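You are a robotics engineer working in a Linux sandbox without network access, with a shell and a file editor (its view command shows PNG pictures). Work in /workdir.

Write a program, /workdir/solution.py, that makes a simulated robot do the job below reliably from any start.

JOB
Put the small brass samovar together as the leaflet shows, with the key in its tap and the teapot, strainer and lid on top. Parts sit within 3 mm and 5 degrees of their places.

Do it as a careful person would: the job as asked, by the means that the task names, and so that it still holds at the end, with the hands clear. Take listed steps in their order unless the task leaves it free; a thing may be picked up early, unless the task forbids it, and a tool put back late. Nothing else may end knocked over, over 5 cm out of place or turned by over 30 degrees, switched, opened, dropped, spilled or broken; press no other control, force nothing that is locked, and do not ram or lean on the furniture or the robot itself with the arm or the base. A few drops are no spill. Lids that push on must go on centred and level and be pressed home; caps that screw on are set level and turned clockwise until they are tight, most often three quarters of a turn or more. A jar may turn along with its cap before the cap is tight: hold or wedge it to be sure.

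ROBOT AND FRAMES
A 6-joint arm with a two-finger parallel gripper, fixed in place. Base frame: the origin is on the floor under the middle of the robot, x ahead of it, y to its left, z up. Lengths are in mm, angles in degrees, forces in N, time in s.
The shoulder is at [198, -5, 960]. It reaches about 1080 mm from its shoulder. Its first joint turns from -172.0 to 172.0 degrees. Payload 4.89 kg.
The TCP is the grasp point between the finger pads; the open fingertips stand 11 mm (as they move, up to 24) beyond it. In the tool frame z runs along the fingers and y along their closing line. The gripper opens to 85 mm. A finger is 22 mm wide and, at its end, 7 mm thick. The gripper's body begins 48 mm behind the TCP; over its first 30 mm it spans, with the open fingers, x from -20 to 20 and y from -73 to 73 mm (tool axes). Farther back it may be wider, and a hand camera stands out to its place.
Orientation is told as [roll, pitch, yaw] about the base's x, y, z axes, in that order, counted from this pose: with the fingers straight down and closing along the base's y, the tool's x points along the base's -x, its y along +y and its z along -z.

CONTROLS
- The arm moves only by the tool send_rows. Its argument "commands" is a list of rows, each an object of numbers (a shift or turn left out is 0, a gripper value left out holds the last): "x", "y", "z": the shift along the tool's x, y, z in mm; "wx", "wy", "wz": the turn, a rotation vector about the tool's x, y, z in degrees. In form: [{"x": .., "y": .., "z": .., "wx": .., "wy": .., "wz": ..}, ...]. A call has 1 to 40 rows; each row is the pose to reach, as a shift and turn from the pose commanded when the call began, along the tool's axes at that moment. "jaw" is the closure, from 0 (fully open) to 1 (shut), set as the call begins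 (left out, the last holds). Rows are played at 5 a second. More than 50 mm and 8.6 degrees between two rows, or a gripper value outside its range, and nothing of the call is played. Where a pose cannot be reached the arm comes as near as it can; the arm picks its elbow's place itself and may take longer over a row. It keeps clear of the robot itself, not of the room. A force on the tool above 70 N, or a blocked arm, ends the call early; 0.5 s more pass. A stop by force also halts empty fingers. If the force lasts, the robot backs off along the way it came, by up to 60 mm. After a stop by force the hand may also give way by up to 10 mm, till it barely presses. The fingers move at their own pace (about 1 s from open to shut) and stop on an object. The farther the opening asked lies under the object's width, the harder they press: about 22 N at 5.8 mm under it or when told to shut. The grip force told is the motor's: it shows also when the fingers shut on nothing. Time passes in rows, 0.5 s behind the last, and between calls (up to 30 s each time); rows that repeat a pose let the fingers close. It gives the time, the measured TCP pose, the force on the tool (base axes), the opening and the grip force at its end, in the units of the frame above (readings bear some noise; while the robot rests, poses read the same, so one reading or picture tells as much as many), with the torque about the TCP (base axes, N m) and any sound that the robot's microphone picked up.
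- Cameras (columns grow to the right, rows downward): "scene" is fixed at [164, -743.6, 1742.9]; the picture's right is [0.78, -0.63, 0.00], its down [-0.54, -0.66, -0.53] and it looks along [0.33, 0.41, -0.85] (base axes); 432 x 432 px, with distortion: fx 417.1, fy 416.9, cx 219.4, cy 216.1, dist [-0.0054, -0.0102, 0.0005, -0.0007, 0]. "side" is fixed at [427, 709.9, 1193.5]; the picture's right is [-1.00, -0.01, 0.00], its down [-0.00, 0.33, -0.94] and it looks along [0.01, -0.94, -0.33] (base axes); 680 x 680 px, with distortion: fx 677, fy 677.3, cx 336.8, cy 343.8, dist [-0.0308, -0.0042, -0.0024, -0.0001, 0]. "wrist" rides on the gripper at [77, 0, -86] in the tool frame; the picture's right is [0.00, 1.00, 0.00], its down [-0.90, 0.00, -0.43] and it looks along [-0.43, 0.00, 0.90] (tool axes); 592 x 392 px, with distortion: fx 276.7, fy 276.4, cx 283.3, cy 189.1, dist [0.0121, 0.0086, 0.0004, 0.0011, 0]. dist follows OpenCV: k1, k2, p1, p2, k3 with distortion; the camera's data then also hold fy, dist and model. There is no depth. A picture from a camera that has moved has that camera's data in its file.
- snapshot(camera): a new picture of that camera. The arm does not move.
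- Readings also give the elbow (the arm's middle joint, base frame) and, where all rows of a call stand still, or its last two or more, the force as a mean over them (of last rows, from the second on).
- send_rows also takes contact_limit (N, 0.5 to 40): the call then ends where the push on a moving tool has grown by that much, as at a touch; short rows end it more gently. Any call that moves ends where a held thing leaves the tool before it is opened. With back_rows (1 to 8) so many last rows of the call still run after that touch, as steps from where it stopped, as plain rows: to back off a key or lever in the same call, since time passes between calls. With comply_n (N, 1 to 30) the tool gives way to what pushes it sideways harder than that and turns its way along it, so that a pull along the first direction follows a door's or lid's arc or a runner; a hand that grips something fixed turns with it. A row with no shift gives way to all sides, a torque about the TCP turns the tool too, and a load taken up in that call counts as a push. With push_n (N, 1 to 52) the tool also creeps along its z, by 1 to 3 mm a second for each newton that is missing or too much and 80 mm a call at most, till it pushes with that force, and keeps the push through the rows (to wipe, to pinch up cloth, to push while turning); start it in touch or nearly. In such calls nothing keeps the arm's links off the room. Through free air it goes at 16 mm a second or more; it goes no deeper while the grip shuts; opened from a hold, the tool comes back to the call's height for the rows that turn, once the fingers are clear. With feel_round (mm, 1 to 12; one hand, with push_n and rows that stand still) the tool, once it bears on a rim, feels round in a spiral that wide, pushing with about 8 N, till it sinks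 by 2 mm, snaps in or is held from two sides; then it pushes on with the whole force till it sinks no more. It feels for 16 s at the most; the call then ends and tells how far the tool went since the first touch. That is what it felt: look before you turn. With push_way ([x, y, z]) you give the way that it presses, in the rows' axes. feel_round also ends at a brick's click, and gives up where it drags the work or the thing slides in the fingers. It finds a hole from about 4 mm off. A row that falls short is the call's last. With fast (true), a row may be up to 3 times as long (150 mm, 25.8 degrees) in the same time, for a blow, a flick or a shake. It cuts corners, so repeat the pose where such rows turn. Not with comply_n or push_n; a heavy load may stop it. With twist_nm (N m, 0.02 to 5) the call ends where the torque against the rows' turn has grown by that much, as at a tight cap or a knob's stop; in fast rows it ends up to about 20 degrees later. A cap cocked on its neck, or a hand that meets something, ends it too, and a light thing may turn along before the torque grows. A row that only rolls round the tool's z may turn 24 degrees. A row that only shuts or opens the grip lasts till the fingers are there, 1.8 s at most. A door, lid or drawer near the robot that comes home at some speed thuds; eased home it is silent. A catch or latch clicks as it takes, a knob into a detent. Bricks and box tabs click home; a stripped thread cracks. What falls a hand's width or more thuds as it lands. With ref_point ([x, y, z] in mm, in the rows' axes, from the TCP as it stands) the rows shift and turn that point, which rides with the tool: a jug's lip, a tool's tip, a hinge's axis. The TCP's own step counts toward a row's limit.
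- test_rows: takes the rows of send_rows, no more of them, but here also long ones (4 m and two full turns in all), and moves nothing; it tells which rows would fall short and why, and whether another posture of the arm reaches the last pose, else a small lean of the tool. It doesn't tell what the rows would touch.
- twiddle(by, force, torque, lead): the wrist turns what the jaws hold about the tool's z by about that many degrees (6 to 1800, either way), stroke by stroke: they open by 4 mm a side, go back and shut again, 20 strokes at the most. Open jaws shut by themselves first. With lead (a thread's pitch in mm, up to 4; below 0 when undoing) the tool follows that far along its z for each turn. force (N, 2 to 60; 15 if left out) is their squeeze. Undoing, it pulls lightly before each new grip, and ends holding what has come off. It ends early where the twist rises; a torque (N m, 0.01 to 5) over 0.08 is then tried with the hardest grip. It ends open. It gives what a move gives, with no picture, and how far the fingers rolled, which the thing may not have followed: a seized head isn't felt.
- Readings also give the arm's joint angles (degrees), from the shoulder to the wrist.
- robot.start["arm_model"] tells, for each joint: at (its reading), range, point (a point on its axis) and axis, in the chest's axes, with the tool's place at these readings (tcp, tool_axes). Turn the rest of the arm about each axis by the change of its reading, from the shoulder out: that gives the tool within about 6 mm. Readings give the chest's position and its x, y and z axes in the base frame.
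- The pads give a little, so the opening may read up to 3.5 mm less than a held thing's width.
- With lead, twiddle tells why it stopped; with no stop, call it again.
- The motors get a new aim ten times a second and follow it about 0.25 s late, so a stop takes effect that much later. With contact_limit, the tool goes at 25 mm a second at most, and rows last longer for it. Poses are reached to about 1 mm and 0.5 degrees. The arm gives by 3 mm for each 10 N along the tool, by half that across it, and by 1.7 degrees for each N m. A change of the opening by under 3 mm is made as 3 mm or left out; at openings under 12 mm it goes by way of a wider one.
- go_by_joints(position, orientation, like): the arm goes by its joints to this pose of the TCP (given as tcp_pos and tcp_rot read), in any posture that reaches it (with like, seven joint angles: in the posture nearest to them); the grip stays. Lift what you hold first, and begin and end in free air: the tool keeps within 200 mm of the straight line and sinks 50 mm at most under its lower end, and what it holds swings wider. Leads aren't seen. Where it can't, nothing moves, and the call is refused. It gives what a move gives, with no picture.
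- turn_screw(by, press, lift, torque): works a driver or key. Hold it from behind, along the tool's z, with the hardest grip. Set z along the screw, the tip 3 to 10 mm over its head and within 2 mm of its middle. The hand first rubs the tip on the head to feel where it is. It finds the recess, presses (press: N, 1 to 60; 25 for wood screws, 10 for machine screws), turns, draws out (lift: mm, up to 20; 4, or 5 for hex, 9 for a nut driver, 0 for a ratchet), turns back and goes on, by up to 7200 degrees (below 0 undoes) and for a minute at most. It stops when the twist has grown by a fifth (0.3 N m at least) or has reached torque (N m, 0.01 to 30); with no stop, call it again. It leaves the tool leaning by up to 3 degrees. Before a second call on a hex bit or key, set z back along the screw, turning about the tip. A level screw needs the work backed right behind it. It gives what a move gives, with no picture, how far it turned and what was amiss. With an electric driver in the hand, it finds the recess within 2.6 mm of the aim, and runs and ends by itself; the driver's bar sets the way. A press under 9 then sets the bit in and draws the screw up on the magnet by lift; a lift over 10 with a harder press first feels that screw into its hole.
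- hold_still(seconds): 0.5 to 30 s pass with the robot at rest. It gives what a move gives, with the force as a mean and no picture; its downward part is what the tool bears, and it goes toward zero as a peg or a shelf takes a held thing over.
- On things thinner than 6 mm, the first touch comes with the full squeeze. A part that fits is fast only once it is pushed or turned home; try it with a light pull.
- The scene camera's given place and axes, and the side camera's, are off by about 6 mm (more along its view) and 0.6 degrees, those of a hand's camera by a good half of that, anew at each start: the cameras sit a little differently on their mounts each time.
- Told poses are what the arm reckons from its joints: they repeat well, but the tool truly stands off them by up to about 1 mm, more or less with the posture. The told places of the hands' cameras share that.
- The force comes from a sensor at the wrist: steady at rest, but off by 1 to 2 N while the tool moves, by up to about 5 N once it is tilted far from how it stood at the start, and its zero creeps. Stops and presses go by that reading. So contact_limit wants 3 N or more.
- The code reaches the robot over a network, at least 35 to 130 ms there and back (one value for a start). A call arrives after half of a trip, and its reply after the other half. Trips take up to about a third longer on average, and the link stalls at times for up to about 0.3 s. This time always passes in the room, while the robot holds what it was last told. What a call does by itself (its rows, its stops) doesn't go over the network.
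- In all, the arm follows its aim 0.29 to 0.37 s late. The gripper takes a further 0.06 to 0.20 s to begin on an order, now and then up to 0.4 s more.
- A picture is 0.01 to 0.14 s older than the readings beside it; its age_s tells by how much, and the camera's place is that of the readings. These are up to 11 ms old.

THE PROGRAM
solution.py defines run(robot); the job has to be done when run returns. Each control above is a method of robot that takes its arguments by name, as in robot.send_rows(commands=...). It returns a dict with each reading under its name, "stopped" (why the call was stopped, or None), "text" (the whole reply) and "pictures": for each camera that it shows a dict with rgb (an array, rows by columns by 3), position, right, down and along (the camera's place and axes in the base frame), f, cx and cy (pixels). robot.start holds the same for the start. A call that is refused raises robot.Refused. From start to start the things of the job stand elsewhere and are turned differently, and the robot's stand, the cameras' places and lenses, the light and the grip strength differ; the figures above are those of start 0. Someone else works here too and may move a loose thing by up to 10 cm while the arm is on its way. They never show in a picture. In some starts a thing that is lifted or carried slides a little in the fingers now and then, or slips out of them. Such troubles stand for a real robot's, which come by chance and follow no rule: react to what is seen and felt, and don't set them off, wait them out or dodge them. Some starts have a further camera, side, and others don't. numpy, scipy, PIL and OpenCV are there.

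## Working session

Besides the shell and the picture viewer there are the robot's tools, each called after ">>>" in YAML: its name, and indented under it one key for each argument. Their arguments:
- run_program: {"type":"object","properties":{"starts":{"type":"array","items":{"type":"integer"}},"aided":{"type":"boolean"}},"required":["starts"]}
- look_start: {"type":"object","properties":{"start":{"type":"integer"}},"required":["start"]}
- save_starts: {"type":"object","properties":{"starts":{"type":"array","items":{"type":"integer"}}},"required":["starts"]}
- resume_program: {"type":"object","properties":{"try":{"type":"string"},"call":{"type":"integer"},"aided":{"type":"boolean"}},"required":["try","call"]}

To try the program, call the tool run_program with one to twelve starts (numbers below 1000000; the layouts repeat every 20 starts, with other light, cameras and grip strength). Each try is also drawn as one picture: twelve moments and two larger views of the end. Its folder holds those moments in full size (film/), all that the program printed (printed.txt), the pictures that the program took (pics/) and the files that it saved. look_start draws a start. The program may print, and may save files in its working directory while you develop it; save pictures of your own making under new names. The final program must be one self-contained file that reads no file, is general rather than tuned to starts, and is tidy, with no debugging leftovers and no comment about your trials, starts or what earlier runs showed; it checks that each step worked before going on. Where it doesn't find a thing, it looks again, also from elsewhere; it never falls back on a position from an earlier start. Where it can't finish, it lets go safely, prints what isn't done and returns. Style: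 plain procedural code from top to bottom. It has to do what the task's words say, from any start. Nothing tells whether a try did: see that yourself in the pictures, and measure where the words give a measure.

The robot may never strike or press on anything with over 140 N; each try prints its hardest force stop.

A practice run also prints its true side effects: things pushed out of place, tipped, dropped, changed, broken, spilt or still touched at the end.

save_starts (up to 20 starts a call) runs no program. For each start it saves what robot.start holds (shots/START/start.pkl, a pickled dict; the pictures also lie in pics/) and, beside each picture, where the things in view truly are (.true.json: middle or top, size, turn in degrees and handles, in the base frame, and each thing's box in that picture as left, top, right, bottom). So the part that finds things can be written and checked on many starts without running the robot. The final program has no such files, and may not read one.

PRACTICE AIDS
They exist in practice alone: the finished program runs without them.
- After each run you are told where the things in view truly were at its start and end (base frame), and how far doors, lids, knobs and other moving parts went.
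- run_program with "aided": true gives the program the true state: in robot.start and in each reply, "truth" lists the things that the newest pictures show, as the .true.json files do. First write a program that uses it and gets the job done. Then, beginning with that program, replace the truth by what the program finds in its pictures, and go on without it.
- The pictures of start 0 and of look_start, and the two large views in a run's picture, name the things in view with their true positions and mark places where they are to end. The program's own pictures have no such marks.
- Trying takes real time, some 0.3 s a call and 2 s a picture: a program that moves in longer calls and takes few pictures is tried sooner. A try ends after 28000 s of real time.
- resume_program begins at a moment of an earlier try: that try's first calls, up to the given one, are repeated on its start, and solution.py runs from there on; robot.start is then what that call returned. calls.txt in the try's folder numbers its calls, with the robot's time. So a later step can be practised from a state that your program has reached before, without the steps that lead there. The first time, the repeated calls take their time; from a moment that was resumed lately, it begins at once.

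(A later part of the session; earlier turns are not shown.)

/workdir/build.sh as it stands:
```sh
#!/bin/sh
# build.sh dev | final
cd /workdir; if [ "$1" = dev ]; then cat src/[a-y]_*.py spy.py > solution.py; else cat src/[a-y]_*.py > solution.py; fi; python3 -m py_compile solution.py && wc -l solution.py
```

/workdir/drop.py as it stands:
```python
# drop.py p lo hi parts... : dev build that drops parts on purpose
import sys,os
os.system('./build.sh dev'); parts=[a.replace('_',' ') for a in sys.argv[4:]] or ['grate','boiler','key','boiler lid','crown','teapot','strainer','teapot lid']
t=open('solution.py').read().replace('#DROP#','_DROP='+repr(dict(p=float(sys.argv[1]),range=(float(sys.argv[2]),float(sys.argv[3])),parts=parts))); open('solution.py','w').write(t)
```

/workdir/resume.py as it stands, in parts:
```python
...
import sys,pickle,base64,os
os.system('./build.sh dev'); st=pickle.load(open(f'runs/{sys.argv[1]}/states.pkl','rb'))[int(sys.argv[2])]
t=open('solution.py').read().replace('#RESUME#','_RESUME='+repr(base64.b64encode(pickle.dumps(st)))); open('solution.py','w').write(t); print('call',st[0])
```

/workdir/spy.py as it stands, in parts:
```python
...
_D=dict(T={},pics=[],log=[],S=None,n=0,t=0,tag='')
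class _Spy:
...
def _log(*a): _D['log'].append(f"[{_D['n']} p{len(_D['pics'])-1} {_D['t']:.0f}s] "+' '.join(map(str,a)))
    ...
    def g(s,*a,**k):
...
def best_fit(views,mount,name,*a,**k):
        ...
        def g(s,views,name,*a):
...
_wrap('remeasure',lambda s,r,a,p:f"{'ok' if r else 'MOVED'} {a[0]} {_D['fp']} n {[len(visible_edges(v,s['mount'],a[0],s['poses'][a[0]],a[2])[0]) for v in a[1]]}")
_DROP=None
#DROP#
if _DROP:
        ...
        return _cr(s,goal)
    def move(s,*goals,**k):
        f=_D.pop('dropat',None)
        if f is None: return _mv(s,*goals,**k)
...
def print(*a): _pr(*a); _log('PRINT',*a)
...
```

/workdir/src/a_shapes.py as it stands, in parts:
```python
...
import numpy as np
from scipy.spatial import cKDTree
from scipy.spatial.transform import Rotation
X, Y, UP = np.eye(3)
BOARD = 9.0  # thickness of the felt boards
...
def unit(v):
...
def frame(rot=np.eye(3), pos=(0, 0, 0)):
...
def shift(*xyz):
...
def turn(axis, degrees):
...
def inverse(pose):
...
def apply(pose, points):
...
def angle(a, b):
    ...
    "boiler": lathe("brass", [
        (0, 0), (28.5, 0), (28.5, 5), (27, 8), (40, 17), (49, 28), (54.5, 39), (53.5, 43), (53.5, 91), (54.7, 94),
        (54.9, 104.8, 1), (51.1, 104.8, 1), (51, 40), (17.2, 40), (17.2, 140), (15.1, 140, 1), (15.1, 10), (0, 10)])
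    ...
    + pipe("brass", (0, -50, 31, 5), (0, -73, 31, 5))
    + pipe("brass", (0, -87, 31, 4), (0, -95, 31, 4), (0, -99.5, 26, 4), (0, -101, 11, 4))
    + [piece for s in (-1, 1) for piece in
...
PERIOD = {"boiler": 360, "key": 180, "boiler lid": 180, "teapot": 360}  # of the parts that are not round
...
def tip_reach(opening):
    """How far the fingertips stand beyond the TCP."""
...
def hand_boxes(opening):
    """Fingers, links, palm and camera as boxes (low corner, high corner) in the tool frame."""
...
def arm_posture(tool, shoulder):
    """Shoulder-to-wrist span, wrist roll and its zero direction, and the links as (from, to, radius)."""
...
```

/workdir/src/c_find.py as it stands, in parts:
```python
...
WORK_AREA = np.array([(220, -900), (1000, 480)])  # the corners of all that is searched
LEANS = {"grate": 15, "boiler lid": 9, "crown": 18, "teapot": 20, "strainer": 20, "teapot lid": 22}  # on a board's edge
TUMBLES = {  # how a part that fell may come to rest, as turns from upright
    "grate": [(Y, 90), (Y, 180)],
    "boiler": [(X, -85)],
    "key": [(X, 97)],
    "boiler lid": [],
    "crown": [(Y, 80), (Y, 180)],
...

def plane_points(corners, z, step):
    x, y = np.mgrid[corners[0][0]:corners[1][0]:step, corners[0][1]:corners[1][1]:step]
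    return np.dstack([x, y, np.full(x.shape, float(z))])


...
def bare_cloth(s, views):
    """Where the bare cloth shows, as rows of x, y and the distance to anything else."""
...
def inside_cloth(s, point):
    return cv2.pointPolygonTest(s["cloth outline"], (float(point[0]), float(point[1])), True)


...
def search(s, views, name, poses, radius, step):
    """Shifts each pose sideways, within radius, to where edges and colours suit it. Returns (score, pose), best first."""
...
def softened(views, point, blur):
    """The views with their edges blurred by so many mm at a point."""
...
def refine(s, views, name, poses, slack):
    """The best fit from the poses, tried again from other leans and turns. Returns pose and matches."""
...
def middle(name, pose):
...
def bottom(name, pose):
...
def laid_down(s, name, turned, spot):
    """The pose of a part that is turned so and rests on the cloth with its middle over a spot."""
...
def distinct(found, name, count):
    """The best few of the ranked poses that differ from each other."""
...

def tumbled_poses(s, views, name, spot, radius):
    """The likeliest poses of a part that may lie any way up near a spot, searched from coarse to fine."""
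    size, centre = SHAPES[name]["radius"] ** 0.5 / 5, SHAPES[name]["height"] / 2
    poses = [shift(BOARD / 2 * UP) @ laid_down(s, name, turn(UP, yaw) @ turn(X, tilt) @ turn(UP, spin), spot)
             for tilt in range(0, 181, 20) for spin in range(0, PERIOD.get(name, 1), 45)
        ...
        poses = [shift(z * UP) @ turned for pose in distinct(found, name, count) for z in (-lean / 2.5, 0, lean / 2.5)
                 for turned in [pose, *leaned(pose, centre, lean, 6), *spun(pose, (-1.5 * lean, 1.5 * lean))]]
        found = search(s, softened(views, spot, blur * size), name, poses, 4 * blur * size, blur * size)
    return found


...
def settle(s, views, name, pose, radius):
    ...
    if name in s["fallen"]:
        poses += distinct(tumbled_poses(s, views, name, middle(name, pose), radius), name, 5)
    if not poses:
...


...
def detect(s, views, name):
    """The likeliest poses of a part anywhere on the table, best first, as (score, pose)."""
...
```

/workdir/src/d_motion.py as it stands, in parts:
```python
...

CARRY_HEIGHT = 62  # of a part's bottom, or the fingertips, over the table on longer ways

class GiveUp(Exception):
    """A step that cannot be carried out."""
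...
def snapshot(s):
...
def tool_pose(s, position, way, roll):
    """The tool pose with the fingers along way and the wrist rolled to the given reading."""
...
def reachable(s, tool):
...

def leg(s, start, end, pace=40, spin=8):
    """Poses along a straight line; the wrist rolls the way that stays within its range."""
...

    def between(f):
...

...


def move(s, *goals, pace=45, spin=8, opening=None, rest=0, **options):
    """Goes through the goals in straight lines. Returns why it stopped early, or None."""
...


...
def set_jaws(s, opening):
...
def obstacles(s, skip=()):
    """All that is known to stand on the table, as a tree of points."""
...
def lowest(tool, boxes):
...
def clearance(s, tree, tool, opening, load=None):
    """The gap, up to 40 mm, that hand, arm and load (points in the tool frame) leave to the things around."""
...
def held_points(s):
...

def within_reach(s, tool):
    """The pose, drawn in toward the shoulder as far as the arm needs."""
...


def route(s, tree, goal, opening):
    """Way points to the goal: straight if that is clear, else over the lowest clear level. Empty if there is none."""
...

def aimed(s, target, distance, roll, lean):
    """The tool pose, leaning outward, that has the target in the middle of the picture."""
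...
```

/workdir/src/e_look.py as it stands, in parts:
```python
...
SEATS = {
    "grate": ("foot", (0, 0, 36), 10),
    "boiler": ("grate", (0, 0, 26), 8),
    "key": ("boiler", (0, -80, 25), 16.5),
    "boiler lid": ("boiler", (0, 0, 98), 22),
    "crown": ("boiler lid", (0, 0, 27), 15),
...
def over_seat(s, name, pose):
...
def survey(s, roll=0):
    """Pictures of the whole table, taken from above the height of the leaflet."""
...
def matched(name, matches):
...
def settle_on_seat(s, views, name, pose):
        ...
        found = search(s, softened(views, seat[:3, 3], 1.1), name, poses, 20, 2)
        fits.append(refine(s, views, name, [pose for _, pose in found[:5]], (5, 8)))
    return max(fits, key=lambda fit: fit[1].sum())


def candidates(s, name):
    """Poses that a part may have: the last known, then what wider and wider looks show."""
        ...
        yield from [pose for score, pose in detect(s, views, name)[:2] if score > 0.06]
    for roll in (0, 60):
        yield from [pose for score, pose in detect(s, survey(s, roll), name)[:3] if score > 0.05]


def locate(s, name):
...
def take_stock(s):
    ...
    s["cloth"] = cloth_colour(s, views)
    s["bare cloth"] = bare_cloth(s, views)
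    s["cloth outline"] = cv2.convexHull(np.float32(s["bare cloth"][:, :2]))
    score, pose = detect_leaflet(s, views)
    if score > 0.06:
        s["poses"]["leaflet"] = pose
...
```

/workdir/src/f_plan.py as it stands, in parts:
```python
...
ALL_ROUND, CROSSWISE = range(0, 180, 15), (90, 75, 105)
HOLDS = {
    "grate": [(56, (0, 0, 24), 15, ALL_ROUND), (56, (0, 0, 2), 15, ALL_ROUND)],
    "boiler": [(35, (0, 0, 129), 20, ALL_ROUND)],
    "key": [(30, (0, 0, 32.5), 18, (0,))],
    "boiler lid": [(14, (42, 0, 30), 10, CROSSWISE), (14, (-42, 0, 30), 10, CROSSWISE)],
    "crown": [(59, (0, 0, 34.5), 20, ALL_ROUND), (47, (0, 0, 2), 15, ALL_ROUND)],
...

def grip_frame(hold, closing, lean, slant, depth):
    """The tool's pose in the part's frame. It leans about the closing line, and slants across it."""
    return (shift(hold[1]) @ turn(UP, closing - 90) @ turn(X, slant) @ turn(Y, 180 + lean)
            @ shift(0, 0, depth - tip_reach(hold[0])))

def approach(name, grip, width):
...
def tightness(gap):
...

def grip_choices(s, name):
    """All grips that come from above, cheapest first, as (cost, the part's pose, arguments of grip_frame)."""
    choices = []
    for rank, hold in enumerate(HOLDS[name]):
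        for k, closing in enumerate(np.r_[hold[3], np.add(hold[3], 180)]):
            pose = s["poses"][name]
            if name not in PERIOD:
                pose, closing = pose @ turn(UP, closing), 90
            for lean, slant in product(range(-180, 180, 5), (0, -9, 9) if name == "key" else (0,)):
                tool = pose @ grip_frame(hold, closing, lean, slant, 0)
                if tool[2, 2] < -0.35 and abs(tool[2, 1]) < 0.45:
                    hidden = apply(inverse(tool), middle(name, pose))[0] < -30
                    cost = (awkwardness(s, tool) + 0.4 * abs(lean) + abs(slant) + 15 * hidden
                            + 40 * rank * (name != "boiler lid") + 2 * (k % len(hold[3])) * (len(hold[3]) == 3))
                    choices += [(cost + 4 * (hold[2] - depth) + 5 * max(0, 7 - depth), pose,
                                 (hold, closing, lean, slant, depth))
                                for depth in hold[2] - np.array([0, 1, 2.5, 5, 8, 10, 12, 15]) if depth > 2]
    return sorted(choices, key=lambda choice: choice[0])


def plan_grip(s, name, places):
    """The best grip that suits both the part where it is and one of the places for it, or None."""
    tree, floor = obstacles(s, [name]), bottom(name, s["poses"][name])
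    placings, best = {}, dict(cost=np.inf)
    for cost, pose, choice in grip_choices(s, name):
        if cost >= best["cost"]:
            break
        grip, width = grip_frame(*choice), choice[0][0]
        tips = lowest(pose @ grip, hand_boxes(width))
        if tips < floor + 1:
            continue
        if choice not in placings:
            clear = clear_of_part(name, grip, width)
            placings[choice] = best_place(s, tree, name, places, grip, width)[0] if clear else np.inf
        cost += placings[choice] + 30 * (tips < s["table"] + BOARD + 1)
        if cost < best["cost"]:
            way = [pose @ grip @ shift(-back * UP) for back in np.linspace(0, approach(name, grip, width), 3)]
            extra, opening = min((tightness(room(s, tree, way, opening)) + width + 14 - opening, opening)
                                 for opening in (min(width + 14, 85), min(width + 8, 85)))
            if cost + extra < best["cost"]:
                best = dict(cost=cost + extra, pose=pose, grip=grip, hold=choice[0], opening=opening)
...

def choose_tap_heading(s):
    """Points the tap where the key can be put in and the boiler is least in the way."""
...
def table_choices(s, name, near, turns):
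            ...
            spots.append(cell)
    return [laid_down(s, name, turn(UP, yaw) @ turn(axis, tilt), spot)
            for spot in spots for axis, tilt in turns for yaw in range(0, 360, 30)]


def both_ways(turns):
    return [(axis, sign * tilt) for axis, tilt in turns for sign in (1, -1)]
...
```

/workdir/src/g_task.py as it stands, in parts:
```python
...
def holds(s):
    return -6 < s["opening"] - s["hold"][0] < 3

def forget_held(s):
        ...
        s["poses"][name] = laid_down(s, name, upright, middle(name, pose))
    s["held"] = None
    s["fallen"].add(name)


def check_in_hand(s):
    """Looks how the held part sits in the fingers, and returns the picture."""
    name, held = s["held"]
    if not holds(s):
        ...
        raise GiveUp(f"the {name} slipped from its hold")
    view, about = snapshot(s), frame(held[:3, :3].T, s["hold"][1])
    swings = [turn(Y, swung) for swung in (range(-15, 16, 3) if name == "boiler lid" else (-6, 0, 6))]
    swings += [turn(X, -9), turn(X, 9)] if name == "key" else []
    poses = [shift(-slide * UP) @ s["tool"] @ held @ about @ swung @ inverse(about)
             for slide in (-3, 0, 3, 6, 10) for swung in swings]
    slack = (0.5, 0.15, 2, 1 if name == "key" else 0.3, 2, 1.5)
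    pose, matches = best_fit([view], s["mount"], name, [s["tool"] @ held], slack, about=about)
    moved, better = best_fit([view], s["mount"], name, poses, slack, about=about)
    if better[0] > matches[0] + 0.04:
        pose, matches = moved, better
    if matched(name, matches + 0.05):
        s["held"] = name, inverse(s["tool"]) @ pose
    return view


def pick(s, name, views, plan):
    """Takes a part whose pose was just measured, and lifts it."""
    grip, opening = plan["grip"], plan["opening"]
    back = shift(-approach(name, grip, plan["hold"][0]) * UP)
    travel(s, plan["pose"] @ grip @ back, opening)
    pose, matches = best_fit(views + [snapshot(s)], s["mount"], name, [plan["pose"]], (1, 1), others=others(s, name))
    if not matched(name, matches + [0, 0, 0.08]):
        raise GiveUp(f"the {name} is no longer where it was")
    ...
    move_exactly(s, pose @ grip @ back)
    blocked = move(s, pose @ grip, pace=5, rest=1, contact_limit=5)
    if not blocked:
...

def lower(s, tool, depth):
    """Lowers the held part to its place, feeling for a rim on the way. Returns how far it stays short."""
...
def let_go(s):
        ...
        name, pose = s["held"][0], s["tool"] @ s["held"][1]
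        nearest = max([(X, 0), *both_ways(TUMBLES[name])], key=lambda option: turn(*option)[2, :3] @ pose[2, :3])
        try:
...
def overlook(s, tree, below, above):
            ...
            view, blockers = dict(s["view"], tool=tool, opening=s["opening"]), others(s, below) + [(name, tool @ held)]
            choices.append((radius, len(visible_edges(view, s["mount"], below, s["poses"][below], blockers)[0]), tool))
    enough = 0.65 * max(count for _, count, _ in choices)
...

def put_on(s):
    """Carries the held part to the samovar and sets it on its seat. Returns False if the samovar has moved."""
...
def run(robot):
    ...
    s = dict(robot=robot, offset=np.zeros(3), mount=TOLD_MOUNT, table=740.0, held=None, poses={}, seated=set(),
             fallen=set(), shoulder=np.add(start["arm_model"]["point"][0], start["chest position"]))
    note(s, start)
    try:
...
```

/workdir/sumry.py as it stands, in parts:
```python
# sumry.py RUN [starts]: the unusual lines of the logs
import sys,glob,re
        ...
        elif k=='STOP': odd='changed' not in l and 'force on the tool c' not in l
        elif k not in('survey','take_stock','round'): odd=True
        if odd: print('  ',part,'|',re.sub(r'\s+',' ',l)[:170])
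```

View /tmp/show.png

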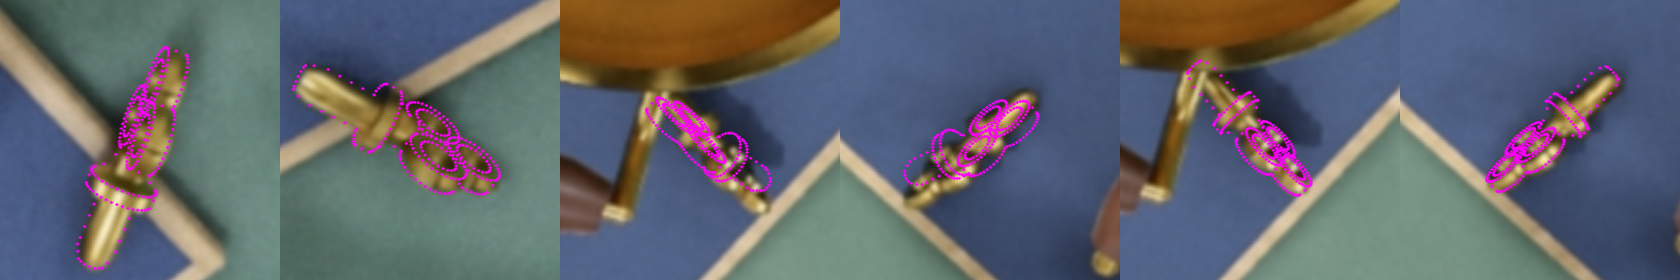

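```bash
cd /workdir && cp -r src src_v2 && python3 - <<'EOF'
def sub(f,a,b):
    t=open(f).read(); assert t.count(a)==1,(f,a,t.count(a)); open(f,'w').write(t.replace(a,b))
def cut(f,a,b,new):
    t=open(f).read(); i=t.index(a); j=t.index(b,i) if b else len(t); open(f,'w').write(t[:i]+new+t[j:])
A,C,D,E,F,G=['src/'+n for n in('a_shapes.py','c_find.py','d_motion.py','e_look.py','f_plan.py','g_task.py')]
sub(A,'(27, 8), (40, 17), (49, 28), (54.5, 39), (53.5, 43), (53.5, 91)','(27, 8), (38.8, 17), (47.9, 28), (54, 39), (53.7, 43), (53.7, 91)')
sub(A,'(0, -101, 11, 4)','(0, -102, 9, 4)')
sub(A,'from scipy.spatial import cKDTree','from scipy.sparse.csgraph import dijkstra\nfrom scipy.spatial import cKDTree')
cut(C,'TUMBLES = {','\n\ndef plane_points','')
sub(C,'''def tumbled_poses(s, views, name, spot, radius):
    """The likeliest poses of a part that may lie any way up near a spot, searched from coarse to fine."""''','''def tumbled_poses(s, views, name, spot, radius, floor):
    """The likeliest poses of a part that lies any way up near a spot, about so high over the table."""''')
sub(C,'[shift(BOARD / 2 * UP) @ laid_down(s, name, turn(UP, yaw) @ turn(X, tilt)','[shift(floor * UP) @ laid_down(s, name, turn(UP, yaw) @ turn(X, tilt)')
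sub(C,'''1.5 * lean))]]
        found = search(s, softened(views, spot, blur * size), name, poses, 4 * blur * size, blur * size)
    return found''','''1.5 * lean))]]
        found = search(s, softened(views, spot, blur * size), name, poses, 4 * blur * size, blur * size)
    return distinct(found, name, 5)''')
sub(C,'poses += distinct(tumbled_poses(s, views, name, middle(name, pose), radius), name, 5)','poses += tumbled_poses(s, views, name, middle(name, pose), radius, BOARD / 2)')

# ---- motion
sub(D,"CARRY_HEIGHT = 62  # of a part's bottom, or the fingertips, over the table on longer ways","CARRY_HEIGHT = 34  # of a carried part's bottom over the table\nTRAVEL_HEIGHT = 107  # of the empty hand's TCP")
cut(D,'def leg(','def move(','''def between(s, start, end, share):
    """A pose on the straight line between two; the wrist rolls the way that stays within its range."""
    first, last = (arm_posture(pose, s["shoulder"])[1] for pose in (start, end))
    mix = start + share * (end - start)
    return tool_pose(s, mix[:3, 3], unit(mix[:3, 2]), first + share * (last - first))


def leg(s, start, end, pace=40, spin=8):
    """Poses along a straight line, at most pace mm and spin degrees apart."""
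    rough = [between(s, start, end, share) for share in np.linspace(0, 1, 5)]
    rate = 4.2 * max(np.degrees(np.linalg.norm(pose_error(a, b)[3:])) for a, b in zip(rough, rough[1:]))
    count = int(max(np.linalg.norm((end - start)[:3, 3]) / pace, rate / spin)) + 1
    return [between(s, start, end, (k + 1) / count) for k in range(count)]


''')
cut(D,'def route(','def aimed(','''def route(s, tree, goal, opening, corners=()):
    """Way points to the goal, past the corners, at the lowest level that is clear. Empty if there is none."""
    load, start = held_points(s), s["tool"]
    ends = [(pose[:3, 3], clearance(s, tree, pose, opening, load) - 2) for pose in (start, goal)]
    shortest = min(225, *(arm_posture(pose, s["shoulder"])[0] - 5 for pose in (start, goal)))
    low, high = sorted((start[2, 3], goal[2, 3]))
    least = TRAVEL_HEIGHT if load is None else CARRY_HEIGHT + max(-(load @ pose[2, :3]).min() for pose in (start, goal))
    plain = np.linalg.norm(pose_error(goal, start) * [1, 1, 1, 200, 200, 0]) < 130
    least = low if plain else max(low, s["table"] + least)
    levels = np.r_[least:high:35, max(least, high) + np.r_[0:100:20, 100:440:40]]
    track = np.vstack([start[:2, 3], *corners, goal[:2, 3]])
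    shares = np.cumsum(np.linalg.norm(np.diff(track, axis=0), axis=1) + 1)
    turning = [between(s, start, goal, share) for share in shares[:-1] / shares[-1]]

    def passes(pose, margin):
        needed = min(margin, *(gap + 0.1 * max(0, np.linalg.norm(pose[:3, 3] - end) - 90) for end, gap in ends))
        return (shortest < arm_posture(pose, s["shoulder"])[0] < 810
                and clearance(s, tree, pose, opening, load) >= needed)

    for margin in (22, 12, 5) if load is None else (16, 9, 4):
        for level in levels:
            first, last = ([frame(pose[:3, :3], (*pose[:2, 3], level))] * bool(level > pose[2, 3] + 5)
                           for pose in (start, goal))
            inner = [frame(pose[:3, :3], (*corner, level)) for pose, corner in zip(turning, corners)]
            goals = [within_reach(s, pose) for pose in first + inner + last] + [goal]
            if all(passes(pose, margin) for a, b in zip([start] + goals, goals) for pose in leg(s, a, b, 22, 12)):
                return goals
    return []


def travel(s, goal, opening):
    """Takes the empty hand to the goal on a clear way."""
    goals = route(s, obstacles(s), goal, max(s["opening"], opening))
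    stopped = move(s, *goals, opening=opening) if goals else "none is clear"
    if stopped:
        raise GiveUp(f"the arm did not get along its way ({stopped})")


def ways_across(s, tree, ends):
    """For each end, the cost and the corners of a way that keeps the load off other things and the table's edge."""
    grid, things = plane_points(WORK_AREA, 0, 10)[..., :2], tree.data
    reach = np.percentile(np.hypot(*(held_points(s) @ s["tool"][:2, :3].T).T), 95)
    tall = np.vstack([things[things[:, 2] > s["table"] + 85, :2], (0, 0)])
    gap = np.minimum(cKDTree(things[:, :2]).query(grid)[0] - reach, cKDTree(tall).query(grid)[0] - 80)
    edge = np.array([[inside_cloth(s, cell) for cell in row] for row in grid])
    strain = np.abs(np.linalg.norm(grid - s["shoulder"][:2], axis=2) - 570)
    toll = 1 + sum(np.maximum(0, excess) ** 2 for excess in ((40 - gap) / 12, (100 - edge) / 50, (strain - 230) / 15))
    nodes = np.vstack([s["tool"][:2, 3], *ends, grid[::5, ::5][toll[::5, ::5] < 8]])
    steps = nodes[None] - nodes[:, None]
    lines = nodes[:, None, None] + np.linspace(0, 1, 40)[:, None] * steps[:, :, None]
    cells = np.clip(np.round((lines - WORK_AREA[0]) / 10).astype(int), 0, np.array(toll.shape) - 1)
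    costs, before = dijkstra(toll[cells[..., 0], cells[..., 1]].mean(2) * np.linalg.norm(steps, axis=2) + 70,
                             indices=0, return_predecessors=True)
    ways = []
    for end in range(1, len(ends) + 1):
        corners, node = [], before[end]
        while node > 0:
            corners, node = [nodes[node], *corners], before[node]
        ways.append((costs[end], corners))
    return ways


def climbs(s, tree, goal):
    """Ways to a high goal that begin low beside it, one from each side that has room."""
    load, ways = held_points(s), []
    rise = apply(goal, load)[:, 2].min() - s["table"] - CARRY_HEIGHT
    for outward in [apply(turn(UP, bearing), X) for bearing in range(0, 360, 30)] if rise > 25 else []:
        for radius in range(60, 241, 20):
            way = [shift(radius * outward - rise * UP) @ goal, shift(radius * outward) @ goal, goal]
            poses = [way[0], *leg(s, *way[:2], 25), *leg(s, *way[1:], 25)[:-2]]
            if all(reachable(s, pose) and clearance(s, tree, pose, s["opening"], load) > 22 for pose in poses):
                ways.append(way)
                break
    return ways


def carry(s, goal):
    """Carries the held part to the goal, low and around other things, so that a slip does little harm."""
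    tree, load = obstacles(s), held_points(s)

    def exposure(way):
        poses = [s["tool"], *way]
        heights = np.array([apply(pose, load)[:, 2].min() - s["table"] for pose in poses])
        lengths = np.linalg.norm(np.diff([pose[:3, 3] for pose in poses], axis=0), axis=1)
        return lengths @ ((heights[1:] + heights[:-1]) / 2 / CARRY_HEIGHT) ** 1.5

    tails = climbs(s, tree, goal) + [[goal]]
    across = ways_across(s, tree, [tail[0][:2, 3] for tail in tails])
    choices = sorted(zip(across, tails), key=lambda choice: choice[0][0] + exposure(choice[1]))
    ways = [(route(s, tree, tail[0], s["opening"], corners), tail[1:])
            for (_, corners), tail in choices[:3] + [((0, []), [goal])]]
    ways = [first + rest for first, rest in ways if first]
    if not ways:
        raise GiveUp(f"there is no clear way for the {s['held'][0]}")
    least = min(map(exposure, ways))
    return move(s, *next(way for way in ways if exposure(way) <= 1.6 * least), pace=32)


def lift_clear(s, height):
    """Lifts the held part a little, and draws it aside if there is no room above it."""
    tree, load = obstacles(s), held_points(s)

    def gap(offset):
        tool = shift(offset) @ s["tool"]
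        return min(tree.query(apply(tool, load))[0].min(), clearance(s, tree, tool, s["opening"]))

    way = [height * UP]
    if min(gap((height + more) * UP) for more in (0, 30, 60)) < 6:
        sides = [apply(turn(UP, bearing), X) for bearing in range(0, 360, 30)]
        side = max(sides, key=lambda side: sum(gap(12 * UP + far * side) / far for far in (10, 25, 45, 70)))
        way = [12 * UP, 12 * UP + 70 * side, height * UP + 70 * side]
    move(s, *[shift(offset) @ s["tool"] for offset in way], pace=8)


''')

# ---- looking
sub(E,'''        fits.append(refine(s, views, name, [pose for _, pose in found[:5]], (5, 8)))
    return max(fits, key=lambda fit: fit[1].sum())''','''        fits.append(refine(s, views, name, [pose for _, pose in found[:5]], (5, 8)))
    for floor in seat[2, 3] - s["table"] + np.array([SEATS[name][2], -8]):
        if name in s["fallen"] and not any(matched(name, fit[1] - 0.1) for fit in fits):
            fits.append(refine(s, views, name, tumbled_poses(s, views, name, seat[:3, 3], 24, floor), (5, 8)))
    return max(fits, key=lambda fit: fit[1].sum())''')
sub(E,'''    for roll in (0, 60):
        yield from [pose for score, pose in detect(s, survey(s, roll), name)[:3] if score > 0.05]
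''','''    for roll in (0, 60):
        yield from [pose for score, pose in detect(s, survey(s, roll), name)[:3] if score > 0.05]
        s["fallen"] |= {name} & set(SEATS)
''')

# ---- planning
sub(F,'''    "boiler": [(35, (0, 0, 129), 20, ALL_ROUND)],
    "key": [(30, (0, 0, 32.5), 18, (0,))],''','''    "boiler": [(35, (0, 0, 129), 20, ALL_ROUND), (57, (0, 0, 2), 15, ALL_ROUND)],
    "key": [(30, (0, 0, 32.5), 18, (0,)), (5, (0, 0, 37), 12, (90,))],''')
sub(F,'''}


def grip_frame(hold, closing, lean, slant, depth):''','''}
LYING = {"grate": (Y, 90), "boiler": (X, 90), "key": (X, 100), "boiler lid": (Y, 90), "crown": (Y, 76),
         "teapot": (X, 70), "strainer": (Y, 81), "teapot lid": (Y, 131)}  # the turn that lays a part on its side


def grip_frame(hold, closing, lean, slant, aside, depth):''')
sub(F,'@ shift(0, 0, depth - tip_reach(hold[0])))','@ shift(aside, 0, depth - tip_reach(hold[0])))')
cut(F,'def grip_choices','def choose_tap','''def grip_choices(s, name):
    """All grips that come from above, cheapest first, as (cost, the part's pose, arguments of grip_frame)."""
    choices, floor, upright = [], bottom(name, s["poses"][name]), s["poses"][name][2, 2] > 0.8
    for rank, hold in enumerate(HOLDS[name]):
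        boxes, depths = hand_boxes(hold[0]), hold[2] - np.array([0, 1, 2.5, 5, 8, 10, 12, 15])
        for k, closing in enumerate(np.r_[hold[3], np.add(hold[3], 180)]):
            pose = s["poses"][name]
            if name not in PERIOD:
                pose, closing = pose @ turn(UP, closing), 90
            for lean, slant, aside in product(range(-180, 180, 5), (0, -9, 9) if name == "key" else (0,),
                                              (0,) if upright else (0, -6, 6)):
                tool = pose @ grip_frame(hold, closing, lean, slant, aside, 0)
                if tool[2, 2] < -0.35 and abs(tool[2, 1]) < 0.45:
                    hidden = apply(inverse(tool), middle(name, pose))[0] < -30
                    cost = (awkwardness(s, tool) + 0.4 * abs(lean) + abs(slant) + abs(aside) + 15 * hidden
                            + 40 * rank * (name != "boiler lid") + 2 * (k % len(hold[3])) * (len(hold[3]) == 3))
                    deepest = np.floor(2 * (lowest(tool, boxes) - floor - 1) / -tool[2, 2]) / 2
                    choices += [(cost + 4 * (hold[2] - depth) + 5 * max(0, 7 - depth), pose,
                                 (hold, closing, lean, slant, aside, depth))
                                for depth in np.unique(np.minimum(depths, deepest)) if depth >= 2]
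    return sorted(choices, key=lambda choice: choice[0])


def plan_grip(s, name, places):
    """The best grip that suits both the part where it is and one of the places for it, or None."""
    tree, placings, best = obstacles(s, [name]), {}, dict(cost=np.inf)
    for cost, pose, choice in grip_choices(s, name):
        if cost >= best["cost"]:
            break
        grip, width = grip_frame(*choice), choice[0][0]
        cost += 30 * (lowest(pose @ grip, hand_boxes(width)) < s["table"] + BOARD + 1)
        cost += sum(80 for failed in s["failed grips"] if np.linalg.norm((pose @ grip - failed)[:3, 3]) < 5
                    and angle((pose @ grip)[:3, 2], failed[:3, 2]) < 12)
        if cost + placings.get(choice, 0) >= best["cost"] or room(s, tree, [pose @ grip], width + 4) < 1.5:
            continue
        if choice not in placings:
            clear = clear_of_part(name, grip, width)
            placings[choice] = best_place(s, tree, name, places, grip, width)[0] if clear else np.inf
        cost += placings[choice]
        if cost < best["cost"]:
            way = [pose @ grip @ shift(-back * UP) for back in np.linspace(0, approach(name, grip, width), 3)]
            extra, opening = min((tightness(room(s, tree, way, opening)) + width + 14 - opening, opening)
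                                 for opening in (min(width + 14, 85), min(width + 8, 85)))
            if cost + extra < best["cost"]:
                best = dict(cost=cost + extra, pose=pose, grip=grip, hold=choice[0], depth=choice[-1], opening=opening)
    return best if best["cost"] < np.inf else None


''')
sub(F,'''    return [laid_down(s, name, turn(UP, yaw) @ turn(axis, tilt), spot)
            for spot in spots for axis, tilt in turns for yaw in range(0, 360, 30)]''','''    return [laid_down(s, name, turn(UP, yaw) @ turned, spot)
            for spot in spots for turned in turns for yaw in range(0, 360, 30)]''')
cut(F,'def both_ways',None,'''def lying_turns(name):
    axis, tilt = LYING[name]
    return [turn(axis, tilt), turn(axis, -tilt)]


def plan_move(s, name):
    """A grip and the places that it leads to: the seat, else the table, there upright, on its side or as it is."""
    pose = s["poses"][name]
    stages = [None, [np.eye(4)]] if pose[2, 2] > 0.8 else [[np.eye(4)], lying_turns(name), [pose]]
    for turns in stages:
        places = seat_choices(s, name) if turns is None else table_choices(s, name, pose[:3, 3], turns)
        plan = plan_grip(s, name, places)
        if plan:
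            return dict(plan, places=places, direct=turns is None)
    raise GiveUp(f"the hand has no room to take the {name}")
''')

# ---- task
sub(G,'''    return -6 < s["opening"] - s["hold"][0] < 3''','''    return max(2.5, s["hold"][0] - 6) <= s["opening"] < s["hold"][0] + 3''')
sub(G,'''    s["held"] = None
    s["fallen"].add(name)


def check_in''','''    s["held"] = None
    s["fallen"].add(name)
    if np.linalg.norm((pose - s["poses"]["foot"])[:2, 3]) < 200:
        s["seated"].discard("key")  # it may have been hit


def check_in''')
cut(G,'''    view, about = snapshot(s), frame''','def pick','''    view, about = snapshot(s), frame(held[:3, :3].T, s["hold"][1])
    slack = (0.5, 0.15, 2, 1 if name == "key" else 0.3, 2, 1.5)

    def fit(slides, swings):
        poses = [shift(-slide * UP) @ s["tool"] @ held @ about @ swung @ inverse(about)
                 for slide in slides for swung in swings]
        return best_fit([view], s["mount"], name, poses, slack, about=about)

    pose, matches = fit([0], [np.eye(4)])
    small = [turn(Y, swung) for swung in (range(-15, 16, 3) if name == "boiler lid" else (-6, 0, 6))]
    small += [turn(X, -9), turn(X, 9)] if name == "key" else []
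    for slides, swings in (((-3, 0, 3, 6, 10), small), ((0, 6, 14), [turn(Y, swung) for swung in range(-90, 91, 6)])):
        moved, better = fit(slides, swings)
        if better[0] > matches[0] + 0.04:
            pose, matches = moved, better
        if matched(name, matches + 0.05 * (swings is small)):
            s["held"] = name, inverse(s["tool"]) @ pose
            break
    return view


''')
cut(G,'''    blocked = move(s, pose @ grip, pace=5''','def lower','''    touched = move(s, pose @ grip, pace=5, rest=1, contact_limit=5)
    growth = tip_reach(width) - tip_reach(opening)
    blocked = touched and apply(inverse(s["tool"]) @ pose, grip[:3, 3])[2] + growth > plan["depth"]
    if touched and not blocked:  # the fingertips have met a board, and they reach farther as they close
        move(s, s["tool"] @ shift(-(growth + 1) * UP))
    if not blocked:
        set_jaws(s, 0)
    if blocked or not holds(s):
        s["failed grips"].append(pose @ grip)
        set_jaws(s, opening)
        move(s, s["tool"] @ back, pace=10)
        raise GiveUp(f"the fingers did not get hold of the {name}")
    centred = inverse(s["tool"]) @ pose
    centred[1, 3] = inverse(grip)[1, 3]
    s["held"] = name, centred
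    del s["poses"][name]
    lift_clear(s, 25 + SEATS[name][2] * (over_seat(s, name, pose) or name == "key" and pose[2, 3] > s["table"] + 5))
    check_in_hand(s)


''')
sub(G,'''    grip, opening = plan["grip"], plan["opening"]
    back = shift(-approach(name, grip, plan["hold"][0]) * UP)''','''    grip, opening, width = plan["grip"], plan["opening"], plan["hold"][0]
    back = shift(-approach(name, grip, width) * UP)''')
sub(G,'''max([(X, 0), *both_ways(TUMBLES[name])], key=lambda option: turn(*option)[2, :3] @ pose[2, :3])''','''np.eye(4) if pose[2, 2] > 0.7 else pose''')
sub(G,'''fallen=set(), shoulder=np.add(start["arm_model"]["point"][0], start["chest position"]))''','''fallen=set(), shoulder=np.add(start["arm_model"]["point"][0], start["chest position"]))
    s["failed grips"] = []''')
sub(E,'''    s["bare cloth"] = bare_cloth(s, views)
''','''    s["bare cloth"] = bare_cloth(s, views)
    if len(s["bare cloth"]) < 500:
        raise GiveUp("the hand camera's pictures don't show the table")
''')
sub('spy.py',"""r=np.round(r[1],2)""","""r=np.round(r[1],2)""") if 0 else None
sub('spy.py',"""    def move(s,*goals,**k):
        f=_D.pop('dropat',None)""","""    def move(s,*goals,**k):
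        f=_D.pop('dropat',None) if k.get('pace')==32 else None""")
t=open('spy.py').read().replace('36,8','32,8').replace("pace=18","pace=16")
t=t.replace("_DROP=None\n","""_mv0=move
def move(s,*goals,**k):
    if k.get('pace')==32 and s['held'] and len(goals)>1: _log('way',s['held'][0],' '.join(f"({g[0,3]:.0f},{g[1,3]:.0f},{bottom(s['held'][0],g@s['held'][1])-s['table']:.0f})" for g in (s['tool'],*goals)))
    return _mv0(s,*goals,**k)
_DROP=None
""")
open('spy.py','w').write(t)
sub('sumry.py',"'take_stock','round')","'take_stock','round','way')")
EOF
export OMP_NUM_THREADS=1 OPENBLAS_NUM_THREADS=1
cat > t20.py <<'EOF'
# offline: plan + carry from saved states, drawn from above
import sys,copy
exec(open('dev.py').read())
from multiprocessing import Pool
def one(d):
    global move
    ST=pickle.load(open(d+'/states.pkl','rb')); ims=[]; seen=set(); txt=[]
    for k,(n,S) in ST.items():
        s=copy.deepcopy(S); s['failed grips']=[]; name=next(p for p in SEATS if p not in s['seated'])
        if name in seen or name not in s['poses']: continue
        seen.add(name); t0=time.time()
        s['view']=dict(image=np.zeros((392,592,3)),focal=np.array([276.,276.]),middle=np.array([283.,189.]))
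        if name=='boiler': choose_tap_heading(s)
        plan=plan_move(s,name); t1=time.time(); del s['poses'][name]
        s['tool']=plan['pose']@plan['grip']; s['held']=name,inverse(plan['grip']); s['hold']=plan['hold']; s['opening']=plan['hold'][0]; way=[s['tool']]
        def move(s,*g,**k): way.extend(g); s['tool']=g[-1]
        lift_clear(s,25+16*(name=='key')); tree=obstacles(s)
        if plan['direct']:
            seat=best_place(s,tree,name,plan['places'],plan['grip'],s['opening'])[1]
            carry(s,overlook(s,tree,SEATS[name][0],shift((SEATS[name][2]+30)*UP)@seat@plan['grip']))
        im=np.full((300,560,3),255,np.uint8); px=lambda p:(int((480-p[1])*.4),int((950-p[0])*.4))
        cv2.polylines(im,[np.int32([px(p[0]) for p in s['cloth outline']])],True,(0,150,0))
        for p in tree.data[::3]: cv2.circle(im,px(p),1,(120,120,120),-1)
        for a,b in zip(way,way[1:]): cv2.line(im,px(a[:3,3]),px(b[:3,3]),(255,0,0),1)
        for p in apply(way[0],held_points(s))[::2]: cv2.circle(im,px(p),1,(200,160,0),-1)
        H=[int(bottom(name,w@s['held'][1])-s['table']) for w in way]
        cv2.putText(im,f"{name} {H}",(3,290),0,.55,(0,0,200),1); ims.append(cv2.resize(im,None,fx=.7,fy=.7,interpolation=cv2.INTER_AREA))
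        txt.append(f"{name} {plan['cost']:.0f} {t1-t0:.0f}+{time.time()-t1:.0f}s")
    print(d,txt,flush=True); return ims
ims=sum(Pool(2).map(one,['runs/'+a for a in sys.argv[1:]]),[]); save('/tmp/show.png',ims,4)
EOF
python3 t20.py 016_start4 016_start65 016_start70
```

```text
runs/016_start65 ['grate 5 0+1s', 'boiler 5 1+1s', 'key 16 0+2s', 'boiler lid 8 0+2s', 'crown 14 2+2s', 'teapot 18 2+2s', 'strainer 22 2+3s', 'teapot lid 58 1+3s']
runs/016_start4 ['grate 5 0+1s', 'boiler 5 1+1s', 'key 44 2+2s', 'boiler lid 6 0+3s', 'crown 4 0+3s', 'teapot 19 2+3s', 'strainer 22 2+3s', 'teapot lid 12 1+2s']
runs/016_start70 ['grate 6 1+1s', 'boiler 3 1+1s', 'key 16 0+2s', 'boiler lid 9 0+3s', 'crown 18 2+2s', 'teapot 18 2+2s', 'strainer 28 3+3s', 'teapot lid 81 1+2s']
```

View /tmp/show.png

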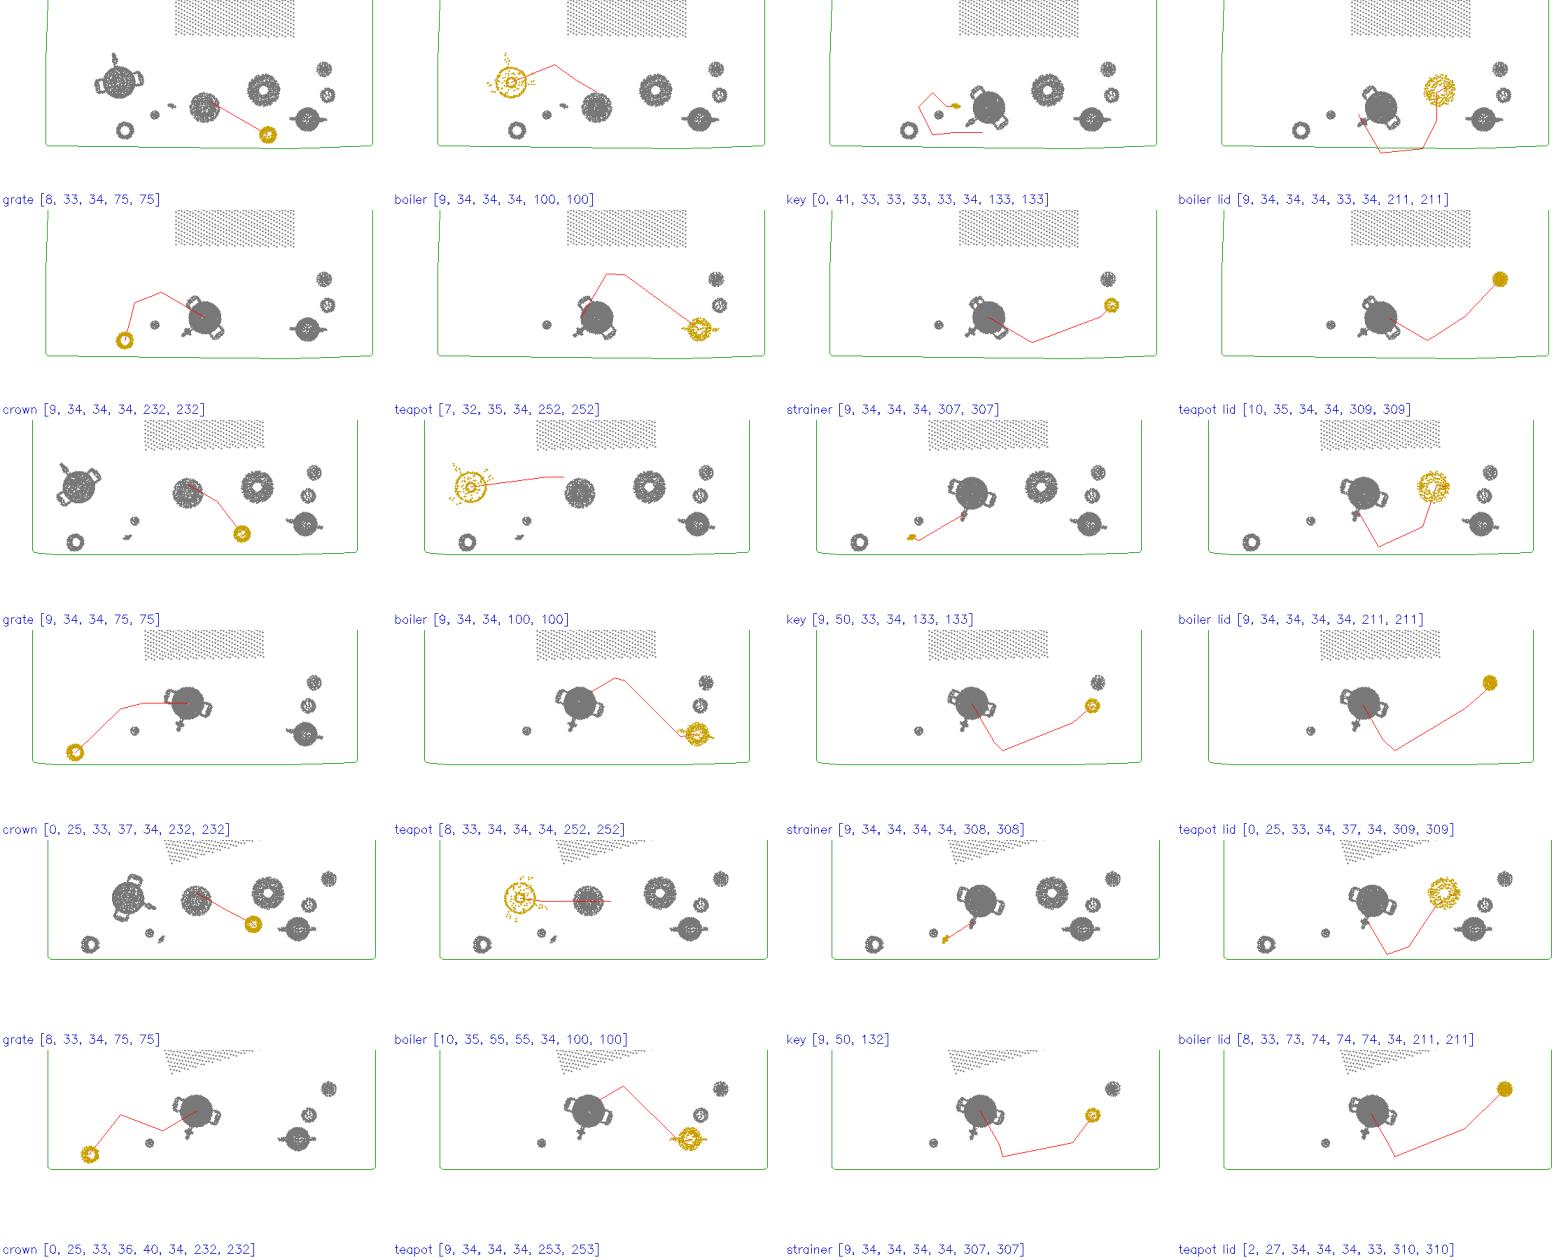

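```bash
cd /workdir && cat > ed.py <<'EOF'
def sub(f,a,b):
    t=open(f).read(); assert t.count(a)==1,(f,a,t.count(a)); open(f,'w').write(t.replace(a,b))
def cut(f,a,b,new):
    t=open(f).read(); i=t.index(a); j=t.index(b,i) if b else len(t); open(f,'w').write(t[:i]+new+t[j:])
A,B,C,D,E,F,G=['src/'+n for n in('a_shapes.py','b_fit.py','c_find.py','d_motion.py','e_look.py','f_plan.py','g_task.py')]
EOF
python3 - <<'EOF'
from ed import *
sub(D,'''def within_reach(''','''def hub(s, tool):
    """Over which spot the held part's middle is, or else the TCP, with the tool in a pose."""
    return (middle(s["held"][0], tool @ s["held"][1]) if s["held"] else tool[:3, 3])[:2]


def within_reach(''')
sub(D,'np.vstack([start[:2, 3], *corners, goal[:2, 3]])','np.vstack([hub(s, start), *corners, hub(s, goal)])')
sub(D,'''[frame(pose[:3, :3], (*corner, level)) for pose, corner in zip(turning, corners)]''','''[shift(*corner - hub(s, pose), level - pose[2, 3]) @ pose for pose, corner in zip(turning, corners)]''')
sub(D,'''    reach = np.percentile(np.hypot(*(held_points(s) @ s["tool"][:2, :3].T).T), 95)''','''    reach = np.percentile(np.hypot(*(apply(s["tool"], held_points(s))[:, :2] - hub(s, s["tool"])).T), 95)''')
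sub(D,'np.vstack([s["tool"][:2, 3], *ends,','np.vstack([hub(s, s["tool"]), *ends,')
sub(D,'[tail[0][:2, 3] for tail in tails]','[hub(s, tail[0]) for tail in tails]')
cut(D,'    def exposure(way):','    tails = ','''    def exposure(poses):
        """How much harm a slip could do on a way: more from high up and near the table's edge."""
        harm = np.array([(max(apply(pose, load)[:, 2].min() - s["table"], 0) / CARRY_HEIGHT) ** 1.3
                         * (1 + max(0, 170 - inside_cloth(s, hub(s, pose))) / 50) for pose in poses])
        return np.linalg.norm(np.diff([pose[:3, 3] for pose in poses], axis=0), axis=1) @ (harm[1:] + harm[:-1]) / 2

''')
cut(D,'    choices = sorted(zip(across','def lift_clear','''    tails[-1] = [shift(0, 0, s["tool"][2, 3] - goal[2, 3]) @ goal, goal] if len(tails) > 1 else [goal]
XX
''')
cut(D,'    tails = climbs','def lift_clear','''    tails = climbs(s, tree, goal) or [[goal]]
    choices = zip(ways_across(s, tree, [hub(s, tail[0]) for tail in tails]), tails)
    choices = sorted(choices, key=lambda choice: choice[0][0] + 0.5 * exposure(choice[1]))
    ways = [(route(s, tree, tail[0], s["opening"], corners), tail[1:])
            for (_, corners), tail in choices[:3] + [((0, []), [goal])]]
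    ways = [first + rest for first, rest in ways if first]
    if not ways:
        raise GiveUp(f"there is no clear way for the {s['held'][0]}")
    risks = [exposure([s["tool"], *way]) for way in ways]
    move(s, *next(way for way, risk in zip(ways, risks) if risk <= 1.4 * min(risks)), pace=32)


''')
sub(D,'"""Carries the held part to the goal, low and around other things, so that a slip does little harm."""','"""Carries the held part to the goal, low and around other things, and climbs only next to a high goal."""')
EOF
export OMP_NUM_THREADS=1 OPENBLAS_NUM_THREADS=1; python3 t20.py 016_start4 016_start70 && python3 -c "
import cv2; im=cv2.imread('/tmp/show.png'); cv2.imwrite('/tmp/show.png',cv2.resize(im,None,fx=.8,fy=.8,interpolation=cv2.INTER_AREA))"; python3 drop.py 1 0.05 0.6
```

```text
runs/016_start4 ['grate 5 1+1s', 'boiler 5 1+1s', 'key 44 2+2s', 'boiler lid 6 0+2s', 'crown 4 0+2s', 'teapot 19 2+3s', 'strainer 22 2+2s', 'teapot lid 12 1+2s']
runs/016_start70 ['grate 6 1+1s', 'boiler 3 1+1s', 'key 16 0+2s', 'boiler lid 9 0+2s', 'crown 18 2+2s', 'teapot 18 2+2s', 'strainer 28 3+2s', 'teapot lid 81 1+2s']
1684 solution.py
```

View /tmp/show.png

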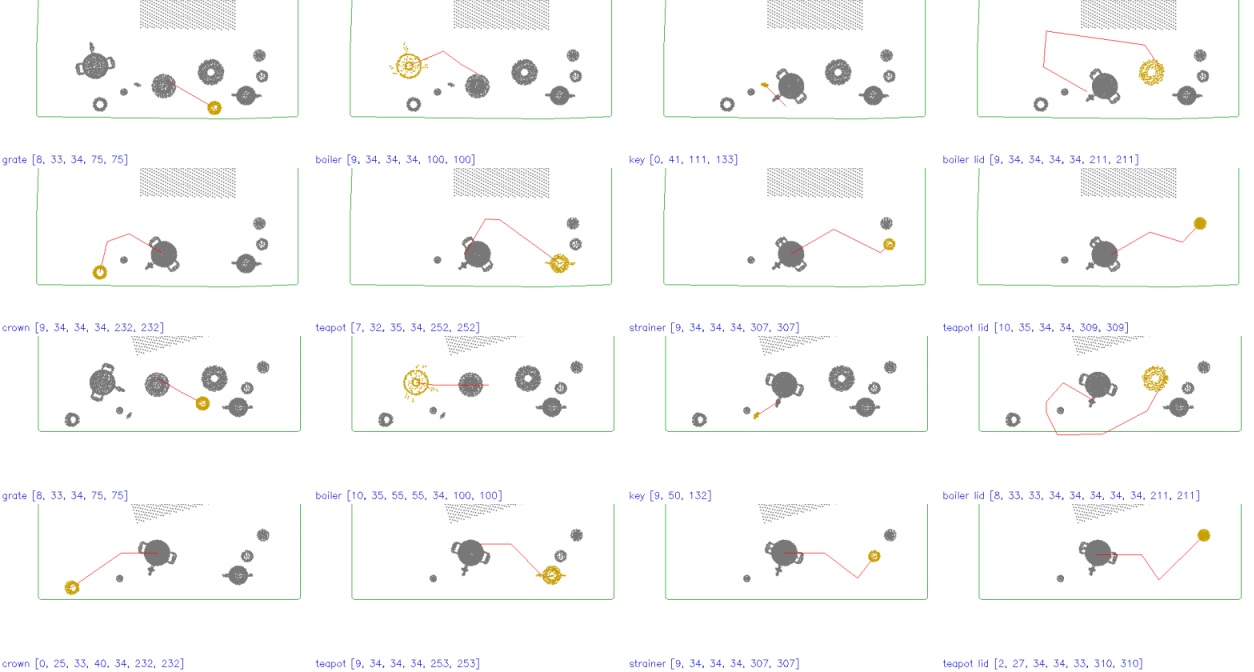

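```bash
cd /workdir && python3 - <<'EOF'
from ed import *
sub(D,'(100 - edge) / 50','(100 - edge) / 22')
sub(D,'0.5 * exposure(choice[1])','0.25 * exposure(choice[1])')
cut(G,'            choices.append((radius, len(','def put_on','''            shown = len(visible_edges(view, s["mount"], below, s["poses"][below], blockers)[0])
            choices.append((shown, 1.5 * radius + np.linalg.norm(hub(s, tool) - hub(s, s["tool"])), tool))
    enough = 0.55 * max(shown for shown, _, _ in choices)
    return min((choice for choice in choices if choice[0] >= enough), key=lambda choice: choice[1])[2]


''')
EOF
export OMP_NUM_THREADS=1 OPENBLAS_NUM_THREADS=1; python3 t20.py 016_start4 016_start70 >/dev/null && python3 -c "
import cv2; im=cv2.imread('/tmp/show.png'); cv2.imwrite('/tmp/show.png',cv2.resize(im,None,fx=.7,fy=.7,interpolation=cv2.INTER_AREA))"; python3 drop.py 1 0.05 0.6
```

```text
1685 solution.py
```

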